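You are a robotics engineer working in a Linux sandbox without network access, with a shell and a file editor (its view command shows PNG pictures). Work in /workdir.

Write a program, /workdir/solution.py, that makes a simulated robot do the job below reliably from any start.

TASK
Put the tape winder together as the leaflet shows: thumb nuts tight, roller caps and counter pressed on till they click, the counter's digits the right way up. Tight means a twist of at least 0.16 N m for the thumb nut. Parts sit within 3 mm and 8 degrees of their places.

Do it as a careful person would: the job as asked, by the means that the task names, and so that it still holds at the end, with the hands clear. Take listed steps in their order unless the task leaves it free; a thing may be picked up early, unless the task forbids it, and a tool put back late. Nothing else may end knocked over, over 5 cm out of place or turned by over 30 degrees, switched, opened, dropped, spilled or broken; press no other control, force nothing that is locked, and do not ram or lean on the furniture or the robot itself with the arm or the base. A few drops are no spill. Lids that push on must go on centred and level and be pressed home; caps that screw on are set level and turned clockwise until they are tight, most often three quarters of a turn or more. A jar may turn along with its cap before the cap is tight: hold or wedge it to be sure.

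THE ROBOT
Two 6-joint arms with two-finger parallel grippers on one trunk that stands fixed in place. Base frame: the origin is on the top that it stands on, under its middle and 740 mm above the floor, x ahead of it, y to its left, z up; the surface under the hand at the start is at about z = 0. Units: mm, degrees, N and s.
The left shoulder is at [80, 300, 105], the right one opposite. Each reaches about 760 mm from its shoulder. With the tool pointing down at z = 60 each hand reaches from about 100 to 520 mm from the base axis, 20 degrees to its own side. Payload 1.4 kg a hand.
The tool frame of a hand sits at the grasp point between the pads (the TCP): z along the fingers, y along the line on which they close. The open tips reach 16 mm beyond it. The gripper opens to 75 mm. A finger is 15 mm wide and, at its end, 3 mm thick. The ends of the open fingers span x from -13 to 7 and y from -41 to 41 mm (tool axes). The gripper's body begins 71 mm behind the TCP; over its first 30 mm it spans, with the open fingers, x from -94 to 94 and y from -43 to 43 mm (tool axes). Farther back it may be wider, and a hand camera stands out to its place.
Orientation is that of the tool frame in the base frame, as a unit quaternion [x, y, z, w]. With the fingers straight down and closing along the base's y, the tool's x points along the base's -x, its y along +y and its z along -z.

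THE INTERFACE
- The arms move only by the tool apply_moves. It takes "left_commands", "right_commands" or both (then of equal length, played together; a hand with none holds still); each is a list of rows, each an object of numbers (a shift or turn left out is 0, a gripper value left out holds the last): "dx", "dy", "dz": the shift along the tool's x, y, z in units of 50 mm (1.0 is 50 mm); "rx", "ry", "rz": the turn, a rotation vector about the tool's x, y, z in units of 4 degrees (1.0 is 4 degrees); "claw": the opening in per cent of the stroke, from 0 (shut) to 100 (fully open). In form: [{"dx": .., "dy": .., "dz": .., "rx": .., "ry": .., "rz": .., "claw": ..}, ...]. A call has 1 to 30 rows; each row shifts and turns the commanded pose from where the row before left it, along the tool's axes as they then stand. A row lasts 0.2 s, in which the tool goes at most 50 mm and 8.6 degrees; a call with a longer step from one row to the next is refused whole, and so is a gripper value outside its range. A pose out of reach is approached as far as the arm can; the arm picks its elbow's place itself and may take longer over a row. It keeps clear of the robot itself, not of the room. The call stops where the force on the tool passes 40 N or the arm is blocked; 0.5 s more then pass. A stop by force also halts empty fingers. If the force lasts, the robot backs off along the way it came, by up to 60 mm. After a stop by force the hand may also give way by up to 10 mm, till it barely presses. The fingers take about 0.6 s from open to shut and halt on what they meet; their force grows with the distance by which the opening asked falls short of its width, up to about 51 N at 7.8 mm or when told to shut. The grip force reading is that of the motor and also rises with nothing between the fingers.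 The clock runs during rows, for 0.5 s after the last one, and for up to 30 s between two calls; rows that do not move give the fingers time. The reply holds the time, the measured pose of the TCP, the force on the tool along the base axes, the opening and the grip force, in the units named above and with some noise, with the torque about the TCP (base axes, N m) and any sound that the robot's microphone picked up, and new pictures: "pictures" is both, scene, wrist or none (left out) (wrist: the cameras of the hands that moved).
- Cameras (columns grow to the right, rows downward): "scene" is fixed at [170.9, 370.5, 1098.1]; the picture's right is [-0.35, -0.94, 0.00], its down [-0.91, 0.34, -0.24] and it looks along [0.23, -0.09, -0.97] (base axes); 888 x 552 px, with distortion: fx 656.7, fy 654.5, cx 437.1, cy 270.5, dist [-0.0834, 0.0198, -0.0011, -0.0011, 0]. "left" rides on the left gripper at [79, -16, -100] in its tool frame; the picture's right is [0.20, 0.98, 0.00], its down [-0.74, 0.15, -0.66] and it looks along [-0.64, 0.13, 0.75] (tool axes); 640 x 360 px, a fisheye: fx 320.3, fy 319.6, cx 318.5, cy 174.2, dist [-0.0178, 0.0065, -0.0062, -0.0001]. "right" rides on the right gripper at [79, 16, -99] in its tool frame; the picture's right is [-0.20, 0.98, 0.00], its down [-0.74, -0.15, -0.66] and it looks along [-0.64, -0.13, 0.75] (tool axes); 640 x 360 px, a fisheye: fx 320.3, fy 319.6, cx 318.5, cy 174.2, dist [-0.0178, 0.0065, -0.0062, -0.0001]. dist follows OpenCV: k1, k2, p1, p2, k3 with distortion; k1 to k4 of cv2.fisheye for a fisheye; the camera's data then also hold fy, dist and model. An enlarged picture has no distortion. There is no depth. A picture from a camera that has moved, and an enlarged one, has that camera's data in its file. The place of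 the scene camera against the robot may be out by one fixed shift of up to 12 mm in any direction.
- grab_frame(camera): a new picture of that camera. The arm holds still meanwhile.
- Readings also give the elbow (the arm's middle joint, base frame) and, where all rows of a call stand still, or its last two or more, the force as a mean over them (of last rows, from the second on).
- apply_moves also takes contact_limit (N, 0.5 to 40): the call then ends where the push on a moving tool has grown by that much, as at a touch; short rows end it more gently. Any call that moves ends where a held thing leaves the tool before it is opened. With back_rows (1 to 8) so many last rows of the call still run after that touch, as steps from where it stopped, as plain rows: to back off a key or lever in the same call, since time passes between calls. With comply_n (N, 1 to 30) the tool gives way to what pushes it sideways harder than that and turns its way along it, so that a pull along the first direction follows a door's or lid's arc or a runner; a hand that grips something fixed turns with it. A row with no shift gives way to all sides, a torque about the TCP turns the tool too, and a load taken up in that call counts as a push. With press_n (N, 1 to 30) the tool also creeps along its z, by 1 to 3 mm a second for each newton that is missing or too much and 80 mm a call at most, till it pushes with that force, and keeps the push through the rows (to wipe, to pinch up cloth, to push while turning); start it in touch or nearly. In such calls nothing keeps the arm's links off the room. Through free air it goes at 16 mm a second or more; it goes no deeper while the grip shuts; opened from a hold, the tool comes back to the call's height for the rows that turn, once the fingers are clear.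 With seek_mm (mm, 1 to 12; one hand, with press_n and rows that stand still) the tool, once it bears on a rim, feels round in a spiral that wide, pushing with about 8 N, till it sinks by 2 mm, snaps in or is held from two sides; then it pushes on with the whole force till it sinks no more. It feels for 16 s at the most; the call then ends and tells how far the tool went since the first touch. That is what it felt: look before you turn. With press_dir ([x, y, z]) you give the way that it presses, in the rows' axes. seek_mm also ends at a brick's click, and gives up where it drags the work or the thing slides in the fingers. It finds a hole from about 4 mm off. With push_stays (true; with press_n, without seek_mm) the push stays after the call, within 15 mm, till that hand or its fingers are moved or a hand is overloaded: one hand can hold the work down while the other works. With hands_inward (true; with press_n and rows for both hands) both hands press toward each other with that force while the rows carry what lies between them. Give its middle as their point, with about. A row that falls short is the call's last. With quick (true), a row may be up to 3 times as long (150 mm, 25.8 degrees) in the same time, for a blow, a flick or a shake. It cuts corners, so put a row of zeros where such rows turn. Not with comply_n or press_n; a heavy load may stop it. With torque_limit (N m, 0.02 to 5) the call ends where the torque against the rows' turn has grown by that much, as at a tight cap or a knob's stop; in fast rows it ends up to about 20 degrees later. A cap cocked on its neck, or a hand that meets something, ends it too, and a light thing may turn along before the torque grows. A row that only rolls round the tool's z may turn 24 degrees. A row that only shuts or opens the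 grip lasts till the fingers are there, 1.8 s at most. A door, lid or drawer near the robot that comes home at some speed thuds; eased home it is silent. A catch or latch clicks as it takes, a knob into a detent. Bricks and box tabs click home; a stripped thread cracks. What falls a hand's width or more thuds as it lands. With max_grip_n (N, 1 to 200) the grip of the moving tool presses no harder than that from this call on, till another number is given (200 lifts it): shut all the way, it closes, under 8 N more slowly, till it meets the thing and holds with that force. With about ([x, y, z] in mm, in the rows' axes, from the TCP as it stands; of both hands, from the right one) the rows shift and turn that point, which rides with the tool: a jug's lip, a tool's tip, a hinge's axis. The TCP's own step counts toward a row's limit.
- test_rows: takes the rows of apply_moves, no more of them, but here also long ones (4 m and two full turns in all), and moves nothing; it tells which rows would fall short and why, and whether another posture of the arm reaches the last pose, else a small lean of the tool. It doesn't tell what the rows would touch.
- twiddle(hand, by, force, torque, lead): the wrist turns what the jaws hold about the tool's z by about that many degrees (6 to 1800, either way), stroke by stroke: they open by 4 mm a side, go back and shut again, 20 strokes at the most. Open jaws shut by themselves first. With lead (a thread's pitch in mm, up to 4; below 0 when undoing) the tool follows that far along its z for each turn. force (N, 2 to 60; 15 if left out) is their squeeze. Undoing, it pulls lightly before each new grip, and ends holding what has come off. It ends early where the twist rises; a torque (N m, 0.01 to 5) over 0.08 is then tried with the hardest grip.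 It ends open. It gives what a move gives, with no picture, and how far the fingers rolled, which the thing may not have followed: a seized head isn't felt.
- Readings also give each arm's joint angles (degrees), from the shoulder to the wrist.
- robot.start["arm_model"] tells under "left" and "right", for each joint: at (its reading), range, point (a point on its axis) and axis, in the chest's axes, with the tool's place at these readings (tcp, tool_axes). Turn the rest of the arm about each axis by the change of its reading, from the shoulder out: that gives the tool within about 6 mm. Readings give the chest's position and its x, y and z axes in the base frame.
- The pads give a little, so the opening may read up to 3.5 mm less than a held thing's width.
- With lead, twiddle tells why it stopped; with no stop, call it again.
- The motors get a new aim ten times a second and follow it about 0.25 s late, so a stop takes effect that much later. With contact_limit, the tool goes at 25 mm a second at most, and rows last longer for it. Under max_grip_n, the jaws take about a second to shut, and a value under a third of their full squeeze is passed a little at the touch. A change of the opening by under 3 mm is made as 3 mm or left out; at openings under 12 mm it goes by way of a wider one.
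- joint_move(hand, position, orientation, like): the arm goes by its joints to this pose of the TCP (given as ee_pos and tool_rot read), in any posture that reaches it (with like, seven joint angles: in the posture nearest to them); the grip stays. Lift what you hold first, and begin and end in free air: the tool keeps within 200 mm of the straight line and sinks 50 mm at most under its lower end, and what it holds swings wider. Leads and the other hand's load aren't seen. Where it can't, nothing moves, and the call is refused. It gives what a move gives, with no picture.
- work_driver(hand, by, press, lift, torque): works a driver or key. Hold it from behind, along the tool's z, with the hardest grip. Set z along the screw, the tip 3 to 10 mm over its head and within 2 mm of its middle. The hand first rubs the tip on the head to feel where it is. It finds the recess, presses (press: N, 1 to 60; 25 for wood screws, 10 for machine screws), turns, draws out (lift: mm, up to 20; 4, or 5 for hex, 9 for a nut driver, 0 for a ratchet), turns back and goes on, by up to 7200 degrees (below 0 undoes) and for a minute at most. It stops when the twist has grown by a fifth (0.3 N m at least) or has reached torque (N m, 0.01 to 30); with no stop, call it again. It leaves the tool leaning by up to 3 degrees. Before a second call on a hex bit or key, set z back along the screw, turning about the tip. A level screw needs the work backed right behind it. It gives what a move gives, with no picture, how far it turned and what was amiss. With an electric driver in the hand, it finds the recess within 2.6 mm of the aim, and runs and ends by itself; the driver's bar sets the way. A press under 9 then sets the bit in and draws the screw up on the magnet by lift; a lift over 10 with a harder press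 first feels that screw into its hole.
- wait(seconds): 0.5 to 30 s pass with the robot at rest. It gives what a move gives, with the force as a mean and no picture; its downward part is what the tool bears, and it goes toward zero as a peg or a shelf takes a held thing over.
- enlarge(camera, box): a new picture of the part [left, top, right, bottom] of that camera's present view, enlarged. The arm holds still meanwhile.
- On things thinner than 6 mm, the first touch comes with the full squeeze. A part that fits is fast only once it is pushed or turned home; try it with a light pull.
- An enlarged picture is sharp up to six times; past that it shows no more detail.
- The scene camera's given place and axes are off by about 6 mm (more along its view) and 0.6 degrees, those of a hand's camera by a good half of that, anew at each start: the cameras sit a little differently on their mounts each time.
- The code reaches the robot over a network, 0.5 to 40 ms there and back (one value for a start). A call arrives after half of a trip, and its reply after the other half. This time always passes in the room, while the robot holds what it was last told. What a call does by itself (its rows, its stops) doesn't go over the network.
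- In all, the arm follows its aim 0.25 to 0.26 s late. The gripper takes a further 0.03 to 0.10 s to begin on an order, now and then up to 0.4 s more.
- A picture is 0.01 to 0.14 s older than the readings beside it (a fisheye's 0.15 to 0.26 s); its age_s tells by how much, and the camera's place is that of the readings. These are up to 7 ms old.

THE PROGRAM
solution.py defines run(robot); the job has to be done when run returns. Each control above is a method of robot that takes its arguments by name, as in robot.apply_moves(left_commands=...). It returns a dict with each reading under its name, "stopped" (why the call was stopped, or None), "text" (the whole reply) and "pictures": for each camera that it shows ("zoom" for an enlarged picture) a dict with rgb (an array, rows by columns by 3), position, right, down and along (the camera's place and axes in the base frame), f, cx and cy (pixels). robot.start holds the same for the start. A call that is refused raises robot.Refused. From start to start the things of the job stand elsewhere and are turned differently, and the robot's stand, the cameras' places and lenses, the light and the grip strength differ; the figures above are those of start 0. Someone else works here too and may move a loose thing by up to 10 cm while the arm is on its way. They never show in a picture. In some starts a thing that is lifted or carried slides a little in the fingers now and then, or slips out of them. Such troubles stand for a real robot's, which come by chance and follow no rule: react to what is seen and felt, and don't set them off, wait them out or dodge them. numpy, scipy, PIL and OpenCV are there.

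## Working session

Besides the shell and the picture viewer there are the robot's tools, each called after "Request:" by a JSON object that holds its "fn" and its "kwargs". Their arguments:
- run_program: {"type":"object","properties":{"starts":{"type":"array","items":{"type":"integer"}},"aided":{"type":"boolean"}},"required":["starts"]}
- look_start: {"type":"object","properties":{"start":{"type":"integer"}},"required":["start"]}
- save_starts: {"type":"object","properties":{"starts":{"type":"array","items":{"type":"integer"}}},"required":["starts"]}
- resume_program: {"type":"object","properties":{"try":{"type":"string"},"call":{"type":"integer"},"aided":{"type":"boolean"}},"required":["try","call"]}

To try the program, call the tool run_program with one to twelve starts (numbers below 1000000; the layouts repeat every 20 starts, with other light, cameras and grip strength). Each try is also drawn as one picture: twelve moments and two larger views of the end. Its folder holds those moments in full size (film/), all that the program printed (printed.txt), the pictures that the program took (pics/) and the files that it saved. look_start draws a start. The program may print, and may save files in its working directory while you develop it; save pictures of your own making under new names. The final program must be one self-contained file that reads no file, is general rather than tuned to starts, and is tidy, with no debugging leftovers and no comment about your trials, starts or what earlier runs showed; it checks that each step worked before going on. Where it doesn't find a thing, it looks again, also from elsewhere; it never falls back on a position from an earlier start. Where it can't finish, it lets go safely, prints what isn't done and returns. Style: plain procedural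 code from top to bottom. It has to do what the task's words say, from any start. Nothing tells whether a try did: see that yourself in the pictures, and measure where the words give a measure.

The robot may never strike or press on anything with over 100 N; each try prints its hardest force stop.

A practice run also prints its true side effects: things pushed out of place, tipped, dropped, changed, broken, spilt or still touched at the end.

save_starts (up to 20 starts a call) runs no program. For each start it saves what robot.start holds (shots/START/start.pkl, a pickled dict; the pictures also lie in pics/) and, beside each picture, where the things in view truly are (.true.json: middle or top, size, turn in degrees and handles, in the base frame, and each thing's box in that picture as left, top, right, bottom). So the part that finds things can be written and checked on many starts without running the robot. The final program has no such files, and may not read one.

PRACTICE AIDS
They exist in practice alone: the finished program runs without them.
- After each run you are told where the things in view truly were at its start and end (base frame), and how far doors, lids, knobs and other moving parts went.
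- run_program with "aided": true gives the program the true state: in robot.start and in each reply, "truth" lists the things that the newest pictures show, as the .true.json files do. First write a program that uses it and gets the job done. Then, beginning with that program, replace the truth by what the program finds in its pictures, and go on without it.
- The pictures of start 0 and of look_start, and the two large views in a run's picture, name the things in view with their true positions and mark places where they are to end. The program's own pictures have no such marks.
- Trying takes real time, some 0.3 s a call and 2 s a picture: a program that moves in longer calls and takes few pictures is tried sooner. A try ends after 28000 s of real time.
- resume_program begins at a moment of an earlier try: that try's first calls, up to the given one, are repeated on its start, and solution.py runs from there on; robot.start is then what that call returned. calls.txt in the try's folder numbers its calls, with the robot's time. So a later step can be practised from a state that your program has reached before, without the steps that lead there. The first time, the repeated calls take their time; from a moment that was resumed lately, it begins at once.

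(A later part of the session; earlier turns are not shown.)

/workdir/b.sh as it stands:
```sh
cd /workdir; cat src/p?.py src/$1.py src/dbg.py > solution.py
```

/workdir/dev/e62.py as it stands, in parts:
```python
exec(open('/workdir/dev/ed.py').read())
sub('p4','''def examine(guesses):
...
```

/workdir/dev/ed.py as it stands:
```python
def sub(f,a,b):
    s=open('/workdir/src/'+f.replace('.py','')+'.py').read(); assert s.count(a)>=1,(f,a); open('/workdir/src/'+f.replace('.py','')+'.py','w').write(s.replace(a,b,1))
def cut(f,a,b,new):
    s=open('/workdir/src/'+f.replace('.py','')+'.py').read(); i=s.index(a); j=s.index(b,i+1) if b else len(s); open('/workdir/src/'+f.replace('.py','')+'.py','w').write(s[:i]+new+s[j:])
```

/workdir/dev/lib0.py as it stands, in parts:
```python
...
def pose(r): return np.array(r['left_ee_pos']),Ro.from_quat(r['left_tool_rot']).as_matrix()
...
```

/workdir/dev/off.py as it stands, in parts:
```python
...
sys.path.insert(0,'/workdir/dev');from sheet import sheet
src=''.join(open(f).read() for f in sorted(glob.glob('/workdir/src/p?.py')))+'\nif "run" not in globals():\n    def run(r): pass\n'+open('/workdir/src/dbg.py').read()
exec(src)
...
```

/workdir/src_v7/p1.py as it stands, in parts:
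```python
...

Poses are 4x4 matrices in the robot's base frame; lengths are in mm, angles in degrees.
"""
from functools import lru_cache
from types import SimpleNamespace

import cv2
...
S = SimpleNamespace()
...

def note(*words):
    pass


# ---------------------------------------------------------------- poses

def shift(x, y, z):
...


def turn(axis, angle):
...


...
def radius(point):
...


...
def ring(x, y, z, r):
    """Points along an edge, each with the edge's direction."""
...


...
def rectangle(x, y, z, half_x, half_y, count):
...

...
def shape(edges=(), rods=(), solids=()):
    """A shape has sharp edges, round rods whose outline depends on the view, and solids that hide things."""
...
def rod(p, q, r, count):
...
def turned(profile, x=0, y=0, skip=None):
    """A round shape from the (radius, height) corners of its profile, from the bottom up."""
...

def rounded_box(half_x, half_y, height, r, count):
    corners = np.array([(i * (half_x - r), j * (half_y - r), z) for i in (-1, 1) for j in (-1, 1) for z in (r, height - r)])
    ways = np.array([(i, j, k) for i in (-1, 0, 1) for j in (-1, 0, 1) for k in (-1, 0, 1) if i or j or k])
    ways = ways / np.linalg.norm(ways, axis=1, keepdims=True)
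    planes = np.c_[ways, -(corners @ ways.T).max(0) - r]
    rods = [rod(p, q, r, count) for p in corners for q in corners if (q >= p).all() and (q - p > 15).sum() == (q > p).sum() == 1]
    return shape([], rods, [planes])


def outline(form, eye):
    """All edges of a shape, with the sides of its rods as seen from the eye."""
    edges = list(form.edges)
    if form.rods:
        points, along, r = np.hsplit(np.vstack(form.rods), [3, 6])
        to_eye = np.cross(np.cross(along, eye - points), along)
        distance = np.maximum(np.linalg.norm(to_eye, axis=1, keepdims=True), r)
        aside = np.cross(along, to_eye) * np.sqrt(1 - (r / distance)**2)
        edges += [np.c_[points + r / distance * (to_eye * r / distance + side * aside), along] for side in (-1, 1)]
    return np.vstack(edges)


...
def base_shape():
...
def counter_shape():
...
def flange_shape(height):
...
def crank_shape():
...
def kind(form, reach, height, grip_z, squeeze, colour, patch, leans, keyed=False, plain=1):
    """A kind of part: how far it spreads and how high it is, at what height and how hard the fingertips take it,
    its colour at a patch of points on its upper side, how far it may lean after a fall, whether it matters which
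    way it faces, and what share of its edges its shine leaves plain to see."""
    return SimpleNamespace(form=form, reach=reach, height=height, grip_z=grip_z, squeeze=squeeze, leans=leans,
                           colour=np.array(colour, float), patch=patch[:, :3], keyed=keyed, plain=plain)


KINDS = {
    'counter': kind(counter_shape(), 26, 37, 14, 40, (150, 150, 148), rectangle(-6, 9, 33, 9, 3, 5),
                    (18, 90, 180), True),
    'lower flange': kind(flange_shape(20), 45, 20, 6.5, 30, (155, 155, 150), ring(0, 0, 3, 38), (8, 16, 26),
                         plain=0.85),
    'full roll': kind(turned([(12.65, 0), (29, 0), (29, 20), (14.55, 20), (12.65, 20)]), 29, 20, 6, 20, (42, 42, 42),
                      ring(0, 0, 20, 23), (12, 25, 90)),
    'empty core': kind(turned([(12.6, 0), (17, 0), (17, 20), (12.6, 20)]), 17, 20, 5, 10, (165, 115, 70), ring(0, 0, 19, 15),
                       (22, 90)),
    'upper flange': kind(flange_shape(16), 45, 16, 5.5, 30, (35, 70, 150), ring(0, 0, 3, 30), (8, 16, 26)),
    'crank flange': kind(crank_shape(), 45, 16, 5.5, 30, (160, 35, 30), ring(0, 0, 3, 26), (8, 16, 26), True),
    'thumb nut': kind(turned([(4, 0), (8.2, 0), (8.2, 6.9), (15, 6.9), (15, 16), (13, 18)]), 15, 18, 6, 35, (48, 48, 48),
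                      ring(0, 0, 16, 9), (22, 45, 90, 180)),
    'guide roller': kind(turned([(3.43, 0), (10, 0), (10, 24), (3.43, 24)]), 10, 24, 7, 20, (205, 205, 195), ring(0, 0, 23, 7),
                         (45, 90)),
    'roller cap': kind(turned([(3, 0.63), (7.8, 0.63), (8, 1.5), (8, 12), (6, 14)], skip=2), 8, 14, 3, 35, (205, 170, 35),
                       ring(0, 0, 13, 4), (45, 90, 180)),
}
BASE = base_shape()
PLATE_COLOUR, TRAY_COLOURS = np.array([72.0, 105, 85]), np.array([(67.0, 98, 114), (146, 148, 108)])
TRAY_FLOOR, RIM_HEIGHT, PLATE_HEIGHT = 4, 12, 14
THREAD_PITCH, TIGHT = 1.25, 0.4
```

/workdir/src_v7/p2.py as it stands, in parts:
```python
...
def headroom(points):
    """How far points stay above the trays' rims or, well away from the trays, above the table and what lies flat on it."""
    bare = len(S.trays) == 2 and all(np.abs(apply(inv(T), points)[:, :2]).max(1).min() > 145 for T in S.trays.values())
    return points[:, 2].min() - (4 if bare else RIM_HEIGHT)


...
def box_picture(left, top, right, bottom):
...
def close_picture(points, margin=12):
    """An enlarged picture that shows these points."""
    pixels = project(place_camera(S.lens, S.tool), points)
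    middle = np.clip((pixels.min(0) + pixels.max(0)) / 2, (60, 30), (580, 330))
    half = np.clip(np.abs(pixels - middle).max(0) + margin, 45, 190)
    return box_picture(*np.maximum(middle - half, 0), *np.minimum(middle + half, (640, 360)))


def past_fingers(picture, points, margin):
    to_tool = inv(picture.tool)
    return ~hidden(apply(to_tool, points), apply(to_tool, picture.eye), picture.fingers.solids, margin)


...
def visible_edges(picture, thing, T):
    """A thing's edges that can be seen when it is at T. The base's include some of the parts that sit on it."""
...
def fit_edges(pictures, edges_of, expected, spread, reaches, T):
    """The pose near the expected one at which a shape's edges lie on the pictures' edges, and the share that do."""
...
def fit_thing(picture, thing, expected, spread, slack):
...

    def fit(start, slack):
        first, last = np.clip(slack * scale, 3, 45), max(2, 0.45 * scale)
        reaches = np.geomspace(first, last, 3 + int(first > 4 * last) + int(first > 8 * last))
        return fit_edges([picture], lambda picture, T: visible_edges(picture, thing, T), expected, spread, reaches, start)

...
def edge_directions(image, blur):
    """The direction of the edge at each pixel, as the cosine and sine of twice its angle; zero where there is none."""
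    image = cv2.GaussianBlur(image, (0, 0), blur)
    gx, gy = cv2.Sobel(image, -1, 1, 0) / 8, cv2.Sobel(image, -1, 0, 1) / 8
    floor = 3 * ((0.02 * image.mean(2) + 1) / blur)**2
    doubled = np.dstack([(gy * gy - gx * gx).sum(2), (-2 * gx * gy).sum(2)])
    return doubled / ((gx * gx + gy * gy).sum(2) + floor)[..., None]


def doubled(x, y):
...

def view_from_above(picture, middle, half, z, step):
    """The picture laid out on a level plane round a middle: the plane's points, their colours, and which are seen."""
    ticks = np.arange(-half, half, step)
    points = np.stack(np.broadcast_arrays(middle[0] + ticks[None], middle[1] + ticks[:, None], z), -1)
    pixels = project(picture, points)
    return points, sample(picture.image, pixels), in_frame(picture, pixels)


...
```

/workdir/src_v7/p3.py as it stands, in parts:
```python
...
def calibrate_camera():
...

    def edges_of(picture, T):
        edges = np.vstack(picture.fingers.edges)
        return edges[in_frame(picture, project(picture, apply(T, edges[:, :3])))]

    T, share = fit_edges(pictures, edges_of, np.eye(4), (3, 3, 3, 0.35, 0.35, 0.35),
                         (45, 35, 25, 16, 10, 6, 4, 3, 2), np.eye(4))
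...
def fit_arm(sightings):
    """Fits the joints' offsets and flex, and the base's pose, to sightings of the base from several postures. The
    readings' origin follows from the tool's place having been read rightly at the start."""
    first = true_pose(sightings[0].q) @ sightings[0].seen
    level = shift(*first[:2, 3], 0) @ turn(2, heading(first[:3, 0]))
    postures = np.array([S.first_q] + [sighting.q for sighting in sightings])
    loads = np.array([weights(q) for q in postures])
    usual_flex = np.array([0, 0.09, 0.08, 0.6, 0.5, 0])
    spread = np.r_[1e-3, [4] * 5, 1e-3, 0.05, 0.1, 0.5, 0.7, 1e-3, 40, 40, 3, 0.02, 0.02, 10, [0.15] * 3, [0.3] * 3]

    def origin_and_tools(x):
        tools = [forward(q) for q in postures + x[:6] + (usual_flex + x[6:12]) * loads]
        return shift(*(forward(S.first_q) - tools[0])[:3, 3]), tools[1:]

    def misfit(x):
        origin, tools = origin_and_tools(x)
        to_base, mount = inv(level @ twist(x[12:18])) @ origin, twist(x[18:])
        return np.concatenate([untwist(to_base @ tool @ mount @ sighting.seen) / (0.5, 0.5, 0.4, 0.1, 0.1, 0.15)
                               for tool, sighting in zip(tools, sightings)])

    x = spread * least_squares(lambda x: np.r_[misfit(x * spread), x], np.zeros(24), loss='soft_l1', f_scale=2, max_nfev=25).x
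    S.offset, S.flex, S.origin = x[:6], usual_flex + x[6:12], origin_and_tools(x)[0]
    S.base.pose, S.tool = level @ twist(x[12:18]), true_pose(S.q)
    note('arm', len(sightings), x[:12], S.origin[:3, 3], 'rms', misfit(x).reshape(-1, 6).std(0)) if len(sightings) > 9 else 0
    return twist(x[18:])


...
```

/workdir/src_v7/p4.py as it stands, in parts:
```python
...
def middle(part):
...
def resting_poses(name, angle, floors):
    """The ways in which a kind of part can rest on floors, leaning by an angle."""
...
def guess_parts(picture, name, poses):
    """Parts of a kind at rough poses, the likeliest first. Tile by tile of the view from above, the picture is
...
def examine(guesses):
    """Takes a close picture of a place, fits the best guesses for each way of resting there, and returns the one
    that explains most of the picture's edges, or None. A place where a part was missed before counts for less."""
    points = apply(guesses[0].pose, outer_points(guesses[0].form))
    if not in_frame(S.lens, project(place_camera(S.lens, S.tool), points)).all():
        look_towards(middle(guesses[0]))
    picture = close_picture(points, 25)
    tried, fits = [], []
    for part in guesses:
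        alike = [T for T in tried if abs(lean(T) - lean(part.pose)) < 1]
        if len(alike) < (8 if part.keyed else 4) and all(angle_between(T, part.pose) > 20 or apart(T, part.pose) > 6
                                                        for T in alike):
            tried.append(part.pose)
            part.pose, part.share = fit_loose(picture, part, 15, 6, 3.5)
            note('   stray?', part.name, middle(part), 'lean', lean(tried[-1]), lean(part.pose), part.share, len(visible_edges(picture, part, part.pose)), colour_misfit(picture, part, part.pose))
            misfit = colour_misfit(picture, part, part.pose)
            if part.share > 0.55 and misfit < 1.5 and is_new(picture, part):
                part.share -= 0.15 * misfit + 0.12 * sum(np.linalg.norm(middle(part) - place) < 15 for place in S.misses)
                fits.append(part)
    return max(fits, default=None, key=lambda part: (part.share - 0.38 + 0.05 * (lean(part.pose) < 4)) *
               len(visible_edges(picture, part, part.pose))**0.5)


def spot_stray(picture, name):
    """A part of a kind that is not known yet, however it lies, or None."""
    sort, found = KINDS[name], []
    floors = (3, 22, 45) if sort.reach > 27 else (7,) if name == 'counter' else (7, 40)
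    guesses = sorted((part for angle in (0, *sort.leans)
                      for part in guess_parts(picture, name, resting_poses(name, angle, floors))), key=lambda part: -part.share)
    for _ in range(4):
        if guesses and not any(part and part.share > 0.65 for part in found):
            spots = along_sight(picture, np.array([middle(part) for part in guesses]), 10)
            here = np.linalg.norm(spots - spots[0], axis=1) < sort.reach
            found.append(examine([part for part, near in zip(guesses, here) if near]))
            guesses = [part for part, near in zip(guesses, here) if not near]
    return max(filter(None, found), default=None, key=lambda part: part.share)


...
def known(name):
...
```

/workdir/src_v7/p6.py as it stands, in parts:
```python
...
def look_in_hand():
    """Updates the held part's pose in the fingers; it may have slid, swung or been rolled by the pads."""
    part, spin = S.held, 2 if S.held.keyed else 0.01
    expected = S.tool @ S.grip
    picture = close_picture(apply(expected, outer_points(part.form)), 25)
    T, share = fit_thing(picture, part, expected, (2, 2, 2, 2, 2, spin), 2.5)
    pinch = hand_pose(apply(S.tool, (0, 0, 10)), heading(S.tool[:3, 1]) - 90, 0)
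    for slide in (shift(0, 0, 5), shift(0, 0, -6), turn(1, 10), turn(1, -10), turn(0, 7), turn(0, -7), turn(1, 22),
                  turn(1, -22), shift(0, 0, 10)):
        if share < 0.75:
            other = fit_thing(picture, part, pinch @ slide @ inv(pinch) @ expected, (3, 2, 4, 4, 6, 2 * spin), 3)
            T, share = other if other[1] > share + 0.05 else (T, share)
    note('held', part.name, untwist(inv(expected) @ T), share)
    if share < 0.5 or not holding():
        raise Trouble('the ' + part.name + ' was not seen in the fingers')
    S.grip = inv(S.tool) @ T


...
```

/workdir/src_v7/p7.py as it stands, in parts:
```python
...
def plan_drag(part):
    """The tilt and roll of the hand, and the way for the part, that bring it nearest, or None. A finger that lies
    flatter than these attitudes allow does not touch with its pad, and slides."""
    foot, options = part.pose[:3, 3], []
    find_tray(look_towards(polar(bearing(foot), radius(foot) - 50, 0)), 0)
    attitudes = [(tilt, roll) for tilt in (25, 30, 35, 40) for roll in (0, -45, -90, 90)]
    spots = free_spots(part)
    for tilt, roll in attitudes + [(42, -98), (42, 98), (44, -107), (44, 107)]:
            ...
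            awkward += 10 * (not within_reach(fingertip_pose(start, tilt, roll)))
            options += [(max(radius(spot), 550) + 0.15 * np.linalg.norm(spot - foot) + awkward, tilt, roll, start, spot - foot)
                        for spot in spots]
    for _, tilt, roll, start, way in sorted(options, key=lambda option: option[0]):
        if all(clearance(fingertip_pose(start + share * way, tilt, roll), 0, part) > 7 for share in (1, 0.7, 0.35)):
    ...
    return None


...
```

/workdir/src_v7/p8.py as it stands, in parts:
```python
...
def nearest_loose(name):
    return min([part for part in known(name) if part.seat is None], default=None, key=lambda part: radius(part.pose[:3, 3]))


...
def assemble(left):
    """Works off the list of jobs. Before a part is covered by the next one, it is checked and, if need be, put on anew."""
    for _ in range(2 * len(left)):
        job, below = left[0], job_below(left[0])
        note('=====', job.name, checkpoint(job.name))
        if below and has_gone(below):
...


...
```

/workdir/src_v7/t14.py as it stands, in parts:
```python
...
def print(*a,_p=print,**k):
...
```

Request:
{"fn": "run_program", "kwargs": {"starts": [81,83,85,87,89,92]}}

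```text
start 81: the program ran to its end; ended at 1613 s after 826 calls; force stops 0; side effects: none; picture: runs/055_start81/film.png
truly, at the start (base frame, mm): winder base middle [373.0, 290.0, 34.0], turned -131.0 degrees; lower flange middle [707.0, 445.0, 14.0], turned -135.0 degrees; lower flange middle [622.0, 361.0, 14.0], turned -135.0 degrees; full roll middle [631.0, 539.0, 14.0], turned -135.0 degrees; upper flange middle [304.0, 42.0, 12.0], turned -135.0 degrees; empty core middle [576.0, 484.0, 14.0], turned -135.0 degrees; crank flange middle [219.0, -42.0, 12.0], turned -135.0 degrees; guide roller middle [260.0, 120.0, 16.0], turned -135.0 degrees; guide roller middle [222.0, 82.0, 16.0], turned -135.0 degrees; guide roller middle [184.0, 44.0, 16.0], turned -135.0 degrees; thumb nut middle [99.0, 47.0, 13.0], turned 135.0 degrees; thumb nut middle [143.0, 3.0, 13.0], turned 135.0 degrees; roller cap middle [216.0, 164.0, 11.0], turned 135.0 degrees; roller cap middle [178.0, 126.0, 11.0], turned 135.0 degrees; roller cap middle [140.0, 88.0, 11.0], turned 135.0 degrees; counter middle [525.0, 433.0, 23.0], turned -135.0 degrees
truly, at the end (base frame, mm): winder base middle [373.0, 291.0, 34.0], turned -131.0 degrees; lower flange middle [331.0, 213.0, 28.0], turned -147.0 degrees; lower flange middle [445.0, 342.0, 28.0], turned -142.0 degrees; full roll middle [444.0, 342.0, 31.0], turned 133.0 degrees; upper flange middle [444.0, 342.0, 49.0], turned -93.0 degrees; empty core middle [332.0, 213.0, 31.0], turned -174.0 degrees; crank flange middle [331.0, 213.0, 49.0], turned -131.0 degrees; guide roller middle [370.0, 375.0, 30.0], turned -85.0 degrees; guide roller middle [342.0, 317.0, 30.0], turned -83.0 degrees;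 guide roller middle [288.0, 282.0, 30.0], turned -76.0 degrees; thumb nut middle [331.0, 213.0, 67.0], turned 165.0 degrees; thumb nut middle [445.0, 342.0, 67.0], turned -126.0 degrees; roller cap middle [370.0, 375.0, 50.0], turned -176.0 degrees; roller cap middle [343.0, 317.0, 50.0], turned -168.0 degrees; roller cap middle [288.0, 282.0, 50.0], turned -163.0 degrees; counter middle [395.0, 271.0, 33.0], turned -132.0 degrees
Trying again: the upper flange was not seen in the fingers
Trying again: the upper flange was not seen in the fingers
The tape winder is put together.

start 83: the program ran to its end; ended at 1939 s after 950 calls; force stops 0; side effects: none; picture: runs/055_start83/film.png
truly, at the start (base frame, mm): winder base middle [433.0, 311.0, 34.0], turned -133.0 degrees; lower flange middle [778.0, 445.0, 14.0], turned -135.0 degrees; lower flange middle [693.0, 361.0, 14.0], turned -135.0 degrees; full roll middle [701.0, 539.0, 14.0], turned -135.0 degrees; upper flange middle [375.0, 42.0, 12.0], turned -135.0 degrees; empty core middle [647.0, 484.0, 14.0], turned -135.0 degrees; crank flange middle [290.0, -42.0, 12.0], turned -135.0 degrees; guide roller middle [331.0, 120.0, 16.0], turned -135.0 degrees; guide roller middle [293.0, 82.0, 16.0], turned -135.0 degrees; guide roller middle [255.0, 44.0, 16.0], turned -135.0 degrees; thumb nut middle [170.0, 47.0, 13.0], turned 135.0 degrees; thumb nut middle [214.0, 3.0, 13.0], turned 135.0 degrees; roller cap middle [287.0, 164.0, 11.0], turned 135.0 degrees; roller cap middle [249.0, 126.0, 11.0], turned 135.0 degrees; roller cap middle [211.0, 88.0, 11.0], turned 135.0 degrees; counter middle [595.0, 433.0, 23.0], turned -135.0 degrees
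truly, at the end (base frame, mm): winder base middle [433.0, 311.0, 34.0], turned -133.0 degrees; lower flange middle [389.0, 235.0, 28.0], turned -137.0 degrees; lower flange middle [507.0, 361.0, 28.0], turned -125.0 degrees; full roll middle [506.0, 360.0, 31.0], turned -126.0 degrees; upper flange middle [506.0, 361.0, 49.0], turned -89.0 degrees; empty core middle [388.0, 235.0, 31.0], turned 142.0 degrees; crank flange middle [389.0, 235.0, 49.0], turned -134.0 degrees; guide roller middle [348.0, 306.0, 30.0], turned -173.0 degrees; guide roller middle [433.0, 396.0, 30.0], turned -74.0 degrees; guide roller middle [404.0, 339.0, 30.0], turned -74.0 degrees; thumb nut middle [389.0, 235.0, 67.0], turned 150.0 degrees; thumb nut middle [507.0, 361.0, 67.0], turned -155.0 degrees; roller cap middle [349.0, 306.0, 50.0], turned 163.0 degrees; roller cap middle [433.0, 396.0, 50.0], turned -164.0 degrees; roller cap middle [404.0, 339.0, 50.0], turned -161.0 degrees; counter middle [455.0, 291.0, 33.0], turned -133.0 degrees
Trying again: the counter was not where it had been
The tape winder is put together.

start 85: the program ran to its end; ended at 1791 s after 886 calls; force stops 0; side effects: none; picture: runs/055_start85/film.png
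truly, at the start (base frame, mm): winder base middle [445.0, 289.0, 34.0], turned -134.0 degrees; lower flange middle [778.0, 445.0, 14.0], turned -135.0 degrees; lower flange middle [693.0, 361.0, 14.0], turned -135.0 degrees; full roll middle [701.0, 539.0, 14.0], turned -135.0 degrees; upper flange middle [375.0, 42.0, 12.0], turned -135.0 degrees; empty core middle [647.0, 484.0, 14.0], turned -135.0 degrees; crank flange middle [290.0, -42.0, 12.0], turned -135.0 degrees; guide roller middle [331.0, 120.0, 16.0], turned -135.0 degrees; guide roller middle [293.0, 82.0, 16.0], turned -135.0 degrees; guide roller middle [255.0, 44.0, 16.0], turned -135.0 degrees; thumb nut middle [170.0, 47.0, 13.0], turned 135.0 degrees; thumb nut middle [214.0, 3.0, 13.0], turned 135.0 degrees; roller cap middle [287.0, 164.0, 11.0], turned 135.0 degrees; roller cap middle [249.0, 126.0, 11.0], turned 135.0 degrees; roller cap middle [211.0, 88.0, 11.0], turned 135.0 degrees; counter middle [595.0, 433.0, 23.0], turned -135.0 degrees
truly, at the end (base frame, mm): winder base middle [445.0, 289.0, 34.0], turned -134.0 degrees; lower flange middle [399.0, 214.0, 28.0], turned -147.0 degrees; lower flange middle [519.0, 337.0, 28.0], turned -126.0 degrees; full roll middle [519.0, 336.0, 31.0], turned -129.0 degrees; upper flange middle [519.0, 337.0, 49.0], turned -91.0 degrees; empty core middle [399.0, 215.0, 31.0], turned -158.0 degrees; crank flange middle [399.0, 214.0, 49.0], turned -135.0 degrees; guide roller middle [360.0, 286.0, 30.0], turned -176.0 degrees; guide roller middle [446.0, 374.0, 30.0], turned -76.0 degrees; guide roller middle [416.0, 317.0, 30.0], turned -76.0 degrees; thumb nut middle [399.0, 214.0, 67.0], turned 157.0 degrees; thumb nut middle [519.0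, 337.0, 67.0], turned -157.0 degrees; roller cap middle [360.0, 286.0, 50.0], turned 162.0 degrees; roller cap middle [447.0, 374.0, 50.0], turned -166.0 degrees; roller cap middle [416.0, 317.0, 50.0], turned -161.0 degrees; counter middle [466.0, 268.0, 33.0], turned -134.0 degrees
The tape winder is put together.

start 87: the program ran to its end; ended at 1551 s after 770 calls; force stops 0; side effects: none; picture: runs/055_start87/film.png
truly, at the start (base frame, mm): winder base middle [379.0, 283.0, 34.0], turned -136.0 degrees; lower flange middle [707.0, 445.0, 14.0], turned -135.0 degrees; lower flange middle [622.0, 361.0, 14.0], turned -135.0 degrees; full roll middle [631.0, 539.0, 14.0], turned -135.0 degrees; upper flange middle [304.0, 42.0, 12.0], turned -135.0 degrees; empty core middle [576.0, 484.0, 14.0], turned -135.0 degrees; crank flange middle [219.0, -42.0, 12.0], turned -135.0 degrees; guide roller middle [260.0, 120.0, 16.0], turned -135.0 degrees; guide roller middle [222.0, 82.0, 16.0], turned -135.0 degrees; guide roller middle [184.0, 44.0, 16.0], turned -135.0 degrees; thumb nut middle [99.0, 47.0, 13.0], turned 135.0 degrees; thumb nut middle [143.0, 3.0, 13.0], turned 135.0 degrees; roller cap middle [216.0, 164.0, 11.0], turned 135.0 degrees; roller cap middle [178.0, 126.0, 11.0], turned 135.0 degrees; roller cap middle [140.0, 88.0, 11.0], turned 135.0 degrees; counter middle [525.0, 433.0, 23.0], turned -135.0 degrees
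truly, at the end (base frame, mm): winder base middle [379.0, 283.0, 34.0], turned -136.0 degrees; lower flange middle [331.0, 209.0, 28.0], turned -156.0 degrees; lower flange middle [454.0, 328.0, 28.0], turned -137.0 degrees; full roll middle [454.0, 328.0, 31.0], turned -133.0 degrees; upper flange middle [454.0, 328.0, 49.0], turned -84.0 degrees; empty core middle [330.0, 209.0, 31.0], turned -170.0 degrees; crank flange middle [331.0, 209.0, 49.0], turned -136.0 degrees; guide roller middle [383.0, 367.0, 30.0], turned -79.0 degrees; guide roller middle [351.0, 311.0, 30.0], turned -76.0 degrees; guide roller middle [294.0, 281.0, 30.0], turned -76.0 degrees; thumb nut middle [331.0, 208.0, 67.0], turned -169.0 degrees; thumb nut middle [455.0, 328.0, 67.0], turned -126.0 degrees; roller cap middle [383.0, 367.0, 50.0], turned -170.0 degrees; roller cap middle [351.0, 311.0, 50.0], turned -163.0 degrees; roller cap middle [294.0, 281.0, 50.0], turned -161.0 degrees; counter middle [400.0, 261.0, 33.0], turned -136.0 degrees
The tape winder is put together.

start 89: the program ran to its end; ended at 1751 s after 884 calls; force stops 0; side effects: none; picture: runs/055_start89/film.png
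truly, at the start (base frame, mm): winder base middle [447.0, 295.0, 34.0], turned -138.0 degrees; lower flange middle [778.0, 445.0, 14.0], turned -135.0 degrees; lower flange middle [693.0, 361.0, 14.0], turned -135.0 degrees; full roll middle [701.0, 539.0, 14.0], turned -135.0 degrees; upper flange middle [375.0, 42.0, 12.0], turned -135.0 degrees; empty core middle [647.0, 484.0, 14.0], turned -135.0 degrees; crank flange middle [290.0, -42.0, 12.0], turned -135.0 degrees; guide roller middle [331.0, 120.0, 16.0], turned -135.0 degrees; guide roller middle [293.0, 82.0, 16.0], turned -135.0 degrees; guide roller middle [255.0, 44.0, 16.0], turned -135.0 degrees; thumb nut middle [170.0, 47.0, 13.0], turned 135.0 degrees; thumb nut middle [214.0, 3.0, 13.0], turned 135.0 degrees; roller cap middle [287.0, 164.0, 11.0], turned 135.0 degrees; roller cap middle [249.0, 126.0, 11.0], turned 135.0 degrees; roller cap middle [211.0, 88.0, 11.0], turned 135.0 degrees; counter middle [595.0, 433.0, 23.0], turned -135.0 degrees
truly, at the end (base frame, mm): winder base middle [447.0, 294.0, 34.0], turned -138.0 degrees; lower flange middle [397.0, 222.0, 28.0], turned -153.0 degrees; lower flange middle [524.0, 337.0, 28.0], turned -149.0 degrees; full roll middle [523.0, 337.0, 31.0], turned -151.0 degrees; upper flange middle [524.0, 337.0, 49.0], turned -94.0 degrees; empty core middle [396.0, 222.0, 31.0], turned -161.0 degrees; crank flange middle [396.0, 222.0, 49.0], turned -136.0 degrees; guide roller middle [362.0, 296.0, 30.0], turned -99.0 degrees; guide roller middle [454.0, 379.0, 30.0], turned -80.0 degrees; guide roller middle [420.0, 324.0, 30.0], turned -79.0 degrees; thumb nut middle [396.0, 222.0, 67.0], turned 145.0 degrees; thumb nut middle [524.0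, 337.0, 67.0], turned -161.0 degrees; roller cap middle [362.0, 296.0, 50.0], turned 168.0 degrees; roller cap middle [454.0, 379.0, 50.0], turned -170.0 degrees; roller cap middle [420.0, 324.0, 50.0], turned -167.0 degrees; counter middle [467.0, 272.0, 33.0], turned -138.0 degrees
Trying again: the crank flange was not where it had been
The tape winder is put together.

start 92: the program ran to its end; ended at 1653 s after 884 calls; force stops 0; side effects: none; picture: runs/055_start92/film.png
truly, at the start (base frame, mm): winder base middle [430.0, 302.0, 34.0], turned -134.0 degrees; lower flange middle [778.0, 445.0, 14.0], turned -135.0 degrees; lower flange middle [693.0, 361.0, 14.0], turned -135.0 degrees; full roll middle [701.0, 539.0, 14.0], turned -135.0 degrees; upper flange middle [375.0, 42.0, 12.0], turned -135.0 degrees; empty core middle [647.0, 484.0, 14.0], turned -135.0 degrees; crank flange middle [290.0, -42.0, 12.0], turned -135.0 degrees; guide roller middle [331.0, 120.0, 16.0], turned -135.0 degrees; guide roller middle [293.0, 82.0, 16.0], turned -135.0 degrees; guide roller middle [255.0, 44.0, 16.0], turned -135.0 degrees; thumb nut middle [170.0, 47.0, 13.0], turned 135.0 degrees; thumb nut middle [214.0, 3.0, 13.0], turned 135.0 degrees; roller cap middle [287.0, 164.0, 11.0], turned 135.0 degrees; roller cap middle [249.0, 126.0, 11.0], turned 135.0 degrees; roller cap middle [211.0, 88.0, 11.0], turned 135.0 degrees; counter middle [595.0, 433.0, 23.0], turned -135.0 degrees
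truly, at the end (base frame, mm): winder base middle [430.0, 302.0, 34.0], turned -134.0 degrees; lower flange middle [383.0, 227.0, 28.0], turned -151.0 degrees; lower flange middle [504.0, 349.0, 28.0], turned -126.0 degrees; full roll middle [503.0, 349.0, 31.0], turned -138.0 degrees; upper flange middle [504.0, 350.0, 49.0], turned -87.0 degrees; empty core middle [383.0, 227.0, 31.0], turned -166.0 degrees; crank flange middle [383.0, 226.0, 49.0], turned -135.0 degrees; guide roller middle [344.0, 298.0, 30.0], turned -174.0 degrees; guide roller middle [431.0, 387.0, 30.0], turned -76.0 degrees; guide roller middle [400.0, 330.0, 30.0], turned -74.0 degrees; thumb nut middle [384.0, 227.0, 67.0], turned 158.0 degrees; thumb nut middle [504.0, 350.0, 67.0], turned -158.0 degrees; roller cap middle [345.0, 298.0, 50.0], turned 161.0 degrees; roller cap middle [431.0, 387.0, 50.0], turned -171.0 degrees; roller cap middle [401.0, 330.0, 50.0], turned -161.0 degrees; counter middle [451.0, 281.0, 33.0], turned -135.0 degrees
Trying again: the upper flange was not where it had been
The tape winder is put together.
```

```bash
cd /workdir; for d in runs/055_*; do echo "$d snaps $(grep -c snap $d/log.txt) sounds: $(grep -o 'heard: [a-z ,]*' $d/log.txt | sort | uniq -c | tr '\n' ' ') | $(grep ' arm ' $d/log.txt | tail -1 | sed 's/.*rms//')"; awk '/tighten/{l=$0} /on seat thumb/{if(l)print "   ",l; l=""}' $d/log.txt | head -3; done; sed 's/np.float64//g' runs/055_start81/log.txt | awk '/===== upper/{f=1} /===== crank/{f=0} f' | grep -v "settle\|stray\|base \[" | sed -E 's/([0-9]\.[0-9]{2})[0-9]+/\1/g; s/ +/ /g; s/array//g' | cut -c1-130 | head -30
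```

```text
runs/055_start81 snaps 4 sounds:       4 heard: snap  |  [0.83 0.77 0.82 1.   1.23 0.44]
    [483]    tighten 130.05 132.79 0.44 -2.95
    [641]    tighten -192.61 170.3 0.46 -3.46
runs/055_start83 snaps 4 sounds:       4 heard: snap  |  [0.78 1.19 0.83 0.86 0.7  0.43]
    [571]    tighten 144.48 147.63 0.5 -3.49
    [759]    tighten -190.84 172.46 0.49 -3.61
runs/055_start85 snaps 4 sounds:       4 heard: snap  |  [0.62 0.57 0.92 1.04 0.88 0.42]
    [511]    tighten 153.01 155.86 0.44 -3.17
    [703]    tighten 136.9 140.56 0.48 -3.95
runs/055_start87 snaps 4 sounds:       4 heard: snap  |  [0.53 0.81 1.01 1.46 1.16 0.42]
    [444]    tighten 152.09 155.59 0.6 -3.83
    [596]    tighten -188.2 174.56 0.48 -3.21
runs/055_start89 snaps 4 sounds:       4 heard: snap  |  [0.83 0.77 0.72 1.07 0.7  0.58]
    [520]    tighten 145.75 148.11 0.41 -2.62
    [709]    tighten -197.92 164.85 0.46 -3.16
runs/055_start92 snaps 4 sounds:       4 heard: snap  |  [0.69 0.71 1.01 1.64 1.58 0.49]
    [515]    tighten 153.75 156.64 0.52 -3.13
    [707]    tighten 163.25 166.2 0.51 -3.34
[245] ===== upper flange None
[249] on seat full roll [ 0.72 -0.47 -0.15 -0.63 -0.67 -0. ] 0.97 0.28
[249] plan upper flange ((-45.78), 16, 0) 2.62
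[253] loose upper flange [309.13 42.94 1.35] moved [-0.68 -0.35 -1.14] lean 0.36 0.8 0.61
[255] loose upper flange [309.43 43.36 1.3 ] moved [ 0.3 0.42 -0.05] lean 0.35 0.85 0.75
[256] grasp miss [ 0.41 -1.36 -0.51 0.13 -0.71 0.12]
[257] gap 22.7 24 26.6
[259] held upper flange [3.68 0.11 4.33 1.59 1.01 0. ] 0.33
[259] TROUBLE the upper flange was not seen in the fingers
[262] held upper flange [ 3.88 -0.16 4.13 0.71 0.97 0. ] 0.37
[262] TROUBLE the upper flange was not seen in the fingers
[264] set down [257.9 421.59 25.57] 0.96
[278] search upper flange [256.94 421.06 2.46] [(([264.77, 426.73, 5.93]), (0.78))]
[278] plan upper flange ((31.76), 16, 0) 2.79
[282] loose upper flange [264.17 426.53 -1.35] moved [-0.59 -0.26 0.71] lean 0.36 0.89 0.54
[284] loose upper flange [264.18 426.58 -1.53] moved [ 0.01 0.05 -0.18] lean 0.28 0.94 0.53
[286] grasp miss [-1.49 0.58 -0.78 0. -1.72 -0.09]
[287] gap 22.7 24 27.9
[289] held upper flange [ 0.02 -0.01 -0.01 0.16 -0.06 0. ] 0.91
[292] held? [-0.02 -0.03 -0.02 -0.02 -0.02 0. ] 0.82
[294] held? [-0.04 -0.03 -0. 0. -0.03 -0. ] 0.82
[294] line up [ 0.9 10.03 0.3 ] askew 0.13
[295] lowered [ -0.2 -1.47 18.57 -3.08 1.1 139.83] inside 24.3 [-2.4, -0.6, 0.1]
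[296] down [ -0.92 -0.33 17.65 0.58 0.09 139.7 ] [2.5, 0.3, 12.8]
[298] down [ 0.22 -0.01 0.99 -0.51 0.17 139.75] [1.7, 0.6, 6.1]
[302] on seat upper flange [ 0.2 -0.3 0.43 -0.2 -0.1 -0. ] 0.85 0.5
```

View /workdir/runs/055_start81/film.png

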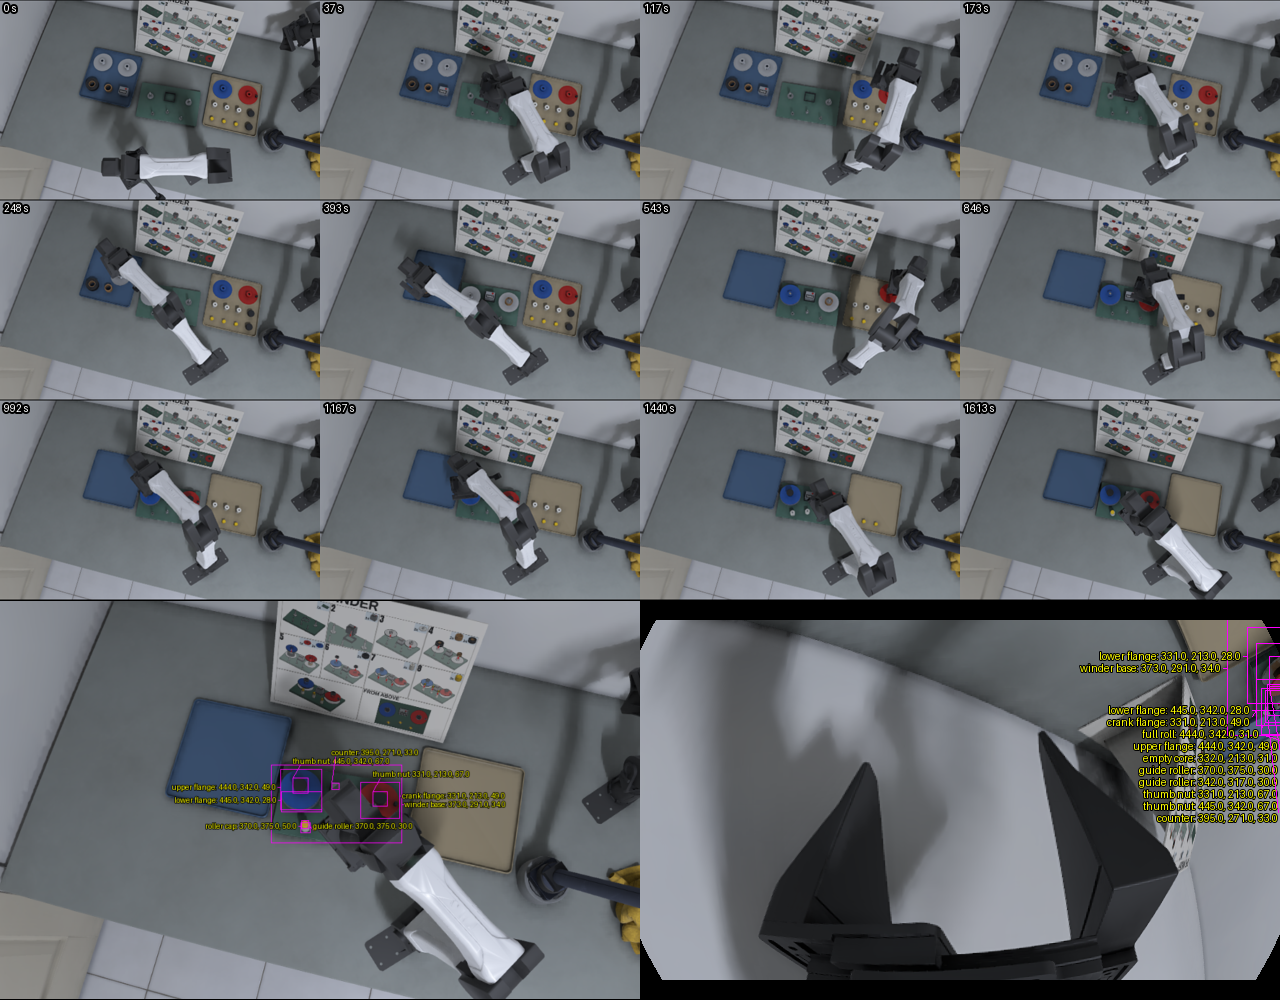

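```bash
cd /workdir && cat > dev/e63.py <<'EOF'
exec(open('/workdir/dev/ed.py').read())
sub('p6','''    for slide in (shift(0, 0, 5), shift(0, 0, -6), turn(1, 10), turn(1, -10), turn(0, 7), turn(0, -7), turn(1, 22),
                  turn(1, -22), shift(0, 0, 10)):''','''    for slide in (shift(0, 0, 5), shift(0, 0, -6), shift(6, 0, 0), shift(-6, 0, 0), turn(1, 10), turn(1, -10),
                  turn(0, 7), turn(0, -7), turn(1, 22), turn(1, -22), shift(0, 0, 10)):''')
EOF
python3 dev/e63.py; cat > dev/fin.py <<'EOF'
import glob,re,ast,sys
s=''.join(open(f).read() for f in sorted(glob.glob('/workdir/src/p?.py')))
s=s.replace('def note(*words):\n    pass\n\n\n','')
s=''.join(l for l in s.splitlines(True) if not l.lstrip().startswith('note('))
assert 'note(' not in s and 'checkpoint' not in s
open(sys.argv[1],'w').write(s)
t=ast.parse(s)
names=[n.id for n in ast.walk(t) if isinstance(n,ast.Name) and isinstance(n.ctx,ast.Load)]
for n in t.body:
    ds=[n.name] if isinstance(n,(ast.FunctionDef,ast.ClassDef)) else [x.id for a in n.targets for x in ast.walk(a) if isinstance(x,ast.Name)] if isinstance(n,ast.Assign) else [a.asname or a.name for a in n.names] if isinstance(n,(ast.Import,ast.ImportFrom)) else []
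    for d in ds:
        if d not in names and d!='run': print('unused',d)
    if isinstance(n,ast.FunctionDef):
        loads={x.id for x in ast.walk(n) if isinstance(x,ast.Name) and isinstance(x.ctx,ast.Load)}
        for v in {x.id for x in ast.walk(n) if isinstance(x,ast.Name) and isinstance(x.ctx,ast.Store)}|{a.arg for a in n.args.args}:
            if v not in loads and v!='_': print('unused local',n.name,v)
top={n.name for n in t.body if isinstance(n,ast.FunctionDef)}
for n in t.body:
    if isinstance(n,ast.FunctionDef):
        sh={x.id for x in ast.walk(n) if isinstance(x,ast.Name) and isinstance(x.ctx,ast.Store)}|{a.arg for a in n.args.args}
        if sh&top: print('shadows',n.name,sh&top)
for i,l in enumerate(s.splitlines(),1):
    if len(l)>120: print('long',i,len(l),l.strip()[:60])
print(len(s.splitlines()),'lines')
EOF
python3 dev/fin.py /workdir/dev/final.py
```

```text
shadows close_picture {'middle'}
shadows edge_directions {'doubled'}
shadows view_from_above {'middle'}
long 234 124 corners = np.array([(i * (half_x - r), j * (half_y - r), z) 
long 238 129 rods = [rod(p, q, r, count) for p in corners for q in corner
long 347 125 'empty core': kind(turned([(12.6, 0), (17, 0), (17, 20), (12
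long 351 121 'thumb nut': kind(turned([(4, 0), (8.2, 0), (8.2, 6.9), (15,
long 353 127 'guide roller': kind(turned([(3.43, 0), (10, 0), (10, 24), (
long 355 122 'roller cap': kind(turned([(3, 0.63), (7.8, 0.63), (8, 1.5),
long 465 123 """How far points stay above the trays' rims or, well away f
long 690 122 return fit_edges([picture], lambda picture, T: visible_edges
long 840 126 x = spread * least_squares(lambda x: np.r_[misfit(x * spread
long 1023 121 part.share -= 0.15 * misfit + 0.12 * sum(np.linalg.norm(midd
long 1034 128 for part in guess_parts(picture, name, resting_poses(name, a
long 1636 127 options += [(max(radius(spot), 550) + 0.15 * np.linalg.norm(
long 1675 124 return min([part for part in known(name) if part.seat is Non
long 1882 123 """Works off the list of jobs. Before a part is covered by t
1910 lines
```

```bash
cd /workdir && cat > dev/e64.py <<'EOF'
exec(open('/workdir/dev/ed.py').read())
cut('p1','def rounded_box(','def outline','''def rounded_box(half_x, half_y, height, r, count):
    corners = np.array(list(product((r - half_x, half_x - r), (r - half_y, half_y - r), (r, height - r))))
    ways = np.array([way for way in product((-1, 0, 1), repeat=3) if any(way)])
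    ways = ways / np.linalg.norm(ways, axis=1, keepdims=True)
    planes = np.c_[ways, -(corners @ ways.T).max(0) - r]
    rods = [rod(p, q, r, count) for p, q in product(corners, corners)
            if (q >= p).all() and (q - p > 15).sum() == (q > p).sum() == 1]
    return shape([], rods, [planes])


''')
sub('p1','from functools import lru_cache\n','from functools import lru_cache\nfrom itertools import product\n')
cut('p1','KINDS = {','BASE = base_shape()','''KINDS = {
    'counter': kind(counter_shape(), 26, 37, 14, 40,
                    (150, 150, 148), rectangle(-6, 9, 33, 9, 3, 5), (18, 90, 180), keyed=True),
    'lower flange': kind(flange_shape(20), 45, 20, 6.5, 30,
                         (155, 155, 150), ring(0, 0, 3, 38), (8, 16, 26), plain=0.85),
    'full roll': kind(turned([(12.65, 0), (29, 0), (29, 20), (14.55, 20), (12.65, 20)]), 29, 20, 6, 20,
                      (42, 42, 42), ring(0, 0, 20, 23), (12, 25, 90)),
    'empty core': kind(turned([(12.6, 0), (17, 0), (17, 20), (12.6, 20)]), 17, 20, 5, 10,
                       (165, 115, 70), ring(0, 0, 19, 15), (22, 90)),
    'upper flange': kind(flange_shape(16), 45, 16, 5.5, 30,
                         (35, 70, 150), ring(0, 0, 3, 30), (8, 16, 26)),
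    'crank flange': kind(crank_shape(), 45, 16, 5.5, 30,
                         (160, 35, 30), ring(0, 0, 3, 26), (8, 16, 26), keyed=True),
    'thumb nut': kind(turned([(4, 0), (8.2, 0), (8.2, 6.9), (15, 6.9), (15, 16), (13, 18)]), 15, 18, 6, 35,
                      (48, 48, 48), ring(0, 0, 16, 9), (22, 45, 90, 180), plain=0.9),
    'guide roller': kind(turned([(3.43, 0), (10, 0), (10, 24), (3.43, 24)]), 10, 24, 7, 20,
                         (205, 205, 195), ring(0, 0, 23, 7), (45, 90)),
    'roller cap': kind(turned([(3, 0.63), (7.8, 0.63), (8, 1.5), (8, 12), (6, 14)], skip=2), 8, 14, 3, 35,
                       (205, 170, 35), ring(0, 0, 13, 4), (45, 90, 180)),
}
''')
sub('p1','what share of its edges its shine leaves plain to see','what share of its edges its shine or blackness leaves plain to see')
sub('p2','''    """How far points stay above the trays' rims or, well away from the trays, above the table and what lies flat on it."""''','''    """How far points stay above the trays' rims or, well away from the trays, above the table."""''')
sub('p2','''    def fit(start, slack):
''','''    def edges_of(picture, T):
        return visible_edges(picture, thing, T)

    def fit(start, slack):
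''')
sub('p2','fit_edges([picture], lambda picture, T: visible_edges(picture, thing, T), expected','fit_edges([picture], edges_of, expected')
cut('p2','    middle = np.clip((pixels.min(0)','def past_fingers','''    centre = np.clip((pixels.min(0) + pixels.max(0)) / 2, (60, 30), (580, 330))
    half = np.clip(np.abs(pixels - centre).max(0) + margin, 45, 190)
    return box_picture(*np.maximum(centre - half, 0), *np.minimum(centre + half, (640, 360)))


''')
sub('p2','''    doubled = np.dstack([(gy * gy - gx * gx).sum(2), (-2 * gx * gy).sum(2)])
    return doubled / (''','''    return doubled(gy, -gx).sum(2) / (''')
sub('p2','def view_from_above(picture, middle, half, z, step):','def view_from_above(picture, centre, half, z, step):')
sub('p2','plane round a middle:','plane round a centre:')
sub('p2','middle[0] + ticks[None], middle[1] + ticks[:, None]','centre[0] + ticks[None], centre[1] + ticks[:, None]')
sub('p3',"""    x = spread * least_squares(lambda x: np.r_[misfit(x * spread), x], np.zeros(24), loss='soft_l1', f_scale=2, max_nfev=25).x
""","""    fit = least_squares(lambda x: np.r_[misfit(x * spread), x], np.zeros(24), loss='soft_l1', f_scale=2, max_nfev=25)
    x = spread * fit.x
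""")
sub('p4','''                part.share -= 0.15 * misfit + 0.12 * sum(np.linalg.norm(middle(part) - place) < 15 for place in S.misses)
''','''                misses = sum(np.linalg.norm(middle(part) - place) < 15 for place in S.misses)
                part.share -= 0.15 * misfit + 0.12 * misses
''')
sub('p4','''    guesses = sorted((part for angle in (0, *sort.leans)
                      for part in guess_parts(picture, name, resting_poses(name, angle, floors))), key=lambda part: -part.share)
''','''    guesses = [part for angle in (0, *sort.leans)
               for part in guess_parts(picture, name, resting_poses(name, angle, floors))]
    guesses.sort(key=lambda part: -part.share)
''')
sub('p7','''            options += [(max(radius(spot), 550) + 0.15 * np.linalg.norm(spot - foot) + awkward, tilt, roll, start, spot - foot)
                        for spot in spots]
''','''            options += [(max(radius(foot + way), 550) + 0.15 * np.linalg.norm(way) + awkward, tilt, roll, start, way)
                        for way in spots - foot]
''')
sub('p8','''    return min([part for part in known(name) if part.seat is None], default=None, key=lambda part: radius(part.pose[:3, 3]))
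''','''    loose = [part for part in known(name) if part.seat is None]
    return min(loose, default=None, key=lambda part: radius(part.pose[:3, 3]))
''')
sub('p8','''"""Works off the list of jobs. Before a part is covered by the next one, it is checked and, if need be, put on anew."""''','''"""Works off the list of jobs. Before a part is covered, it is checked and, if need be, put on anew."""''')
sub('p1','''Poses are 4x4 matrices in the robot's base frame; lengths are in mm, angles in degrees.
''','''The arm first learns its own errors from views of the winder's base, and looks for the parts. It then takes them
one by one in the leaflet's order, lines each up with its guide by sight, lowers, presses or screws it home, and
checks it there.

Poses are 4x4 matrices in the robot's base frame; lengths are in mm, angles in degrees. S holds what is known so far.
''')
EOF
python3 dev/e64.py && python3 dev/fin.py /workdir/dev/final.py && python3 - <<'EOF'
import importlib.util,numpy as np,glob
def load(src):
    g={};exec(src,g);return g
new=load(open('/workdir/dev/final.py').read());old=load(''.join(open(f).read() for f in sorted(glob.glob('/workdir/src_v7/p?.py'))))
img=np.random.rand(50,60,3).astype(np.float32)*255
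print(np.abs(new['edge_directions'](img,1.2)-old['edge_directions'](img,1.2)).max(),new['edge_directions'](img,1.2).dtype)
for k in new['KINDS']:
    a,b=new['KINDS'][k],old['KINDS'][k]
    print(k,np.allclose(new['outer_points'](a.form),old['outer_points'](b.form)),[x for x in vars(a) if x!='form' and not np.array_equal(getattr(a,x),getattr(b,x))])
print(np.allclose(new['outer_points'](new['BASE']),old['outer_points'](old['BASE'])),np.allclose(new['BASE'].solids[0],old['BASE'].solids[0]))
EOF
sh b.sh t0
```

```text
1924 lines
0.0 float32
counter True []
lower flange True []
full roll True []
empty core True []
upper flange True []
crank flange True []
thumb nut True ['plain']
guide roller True []
roller cap True []
True True
```

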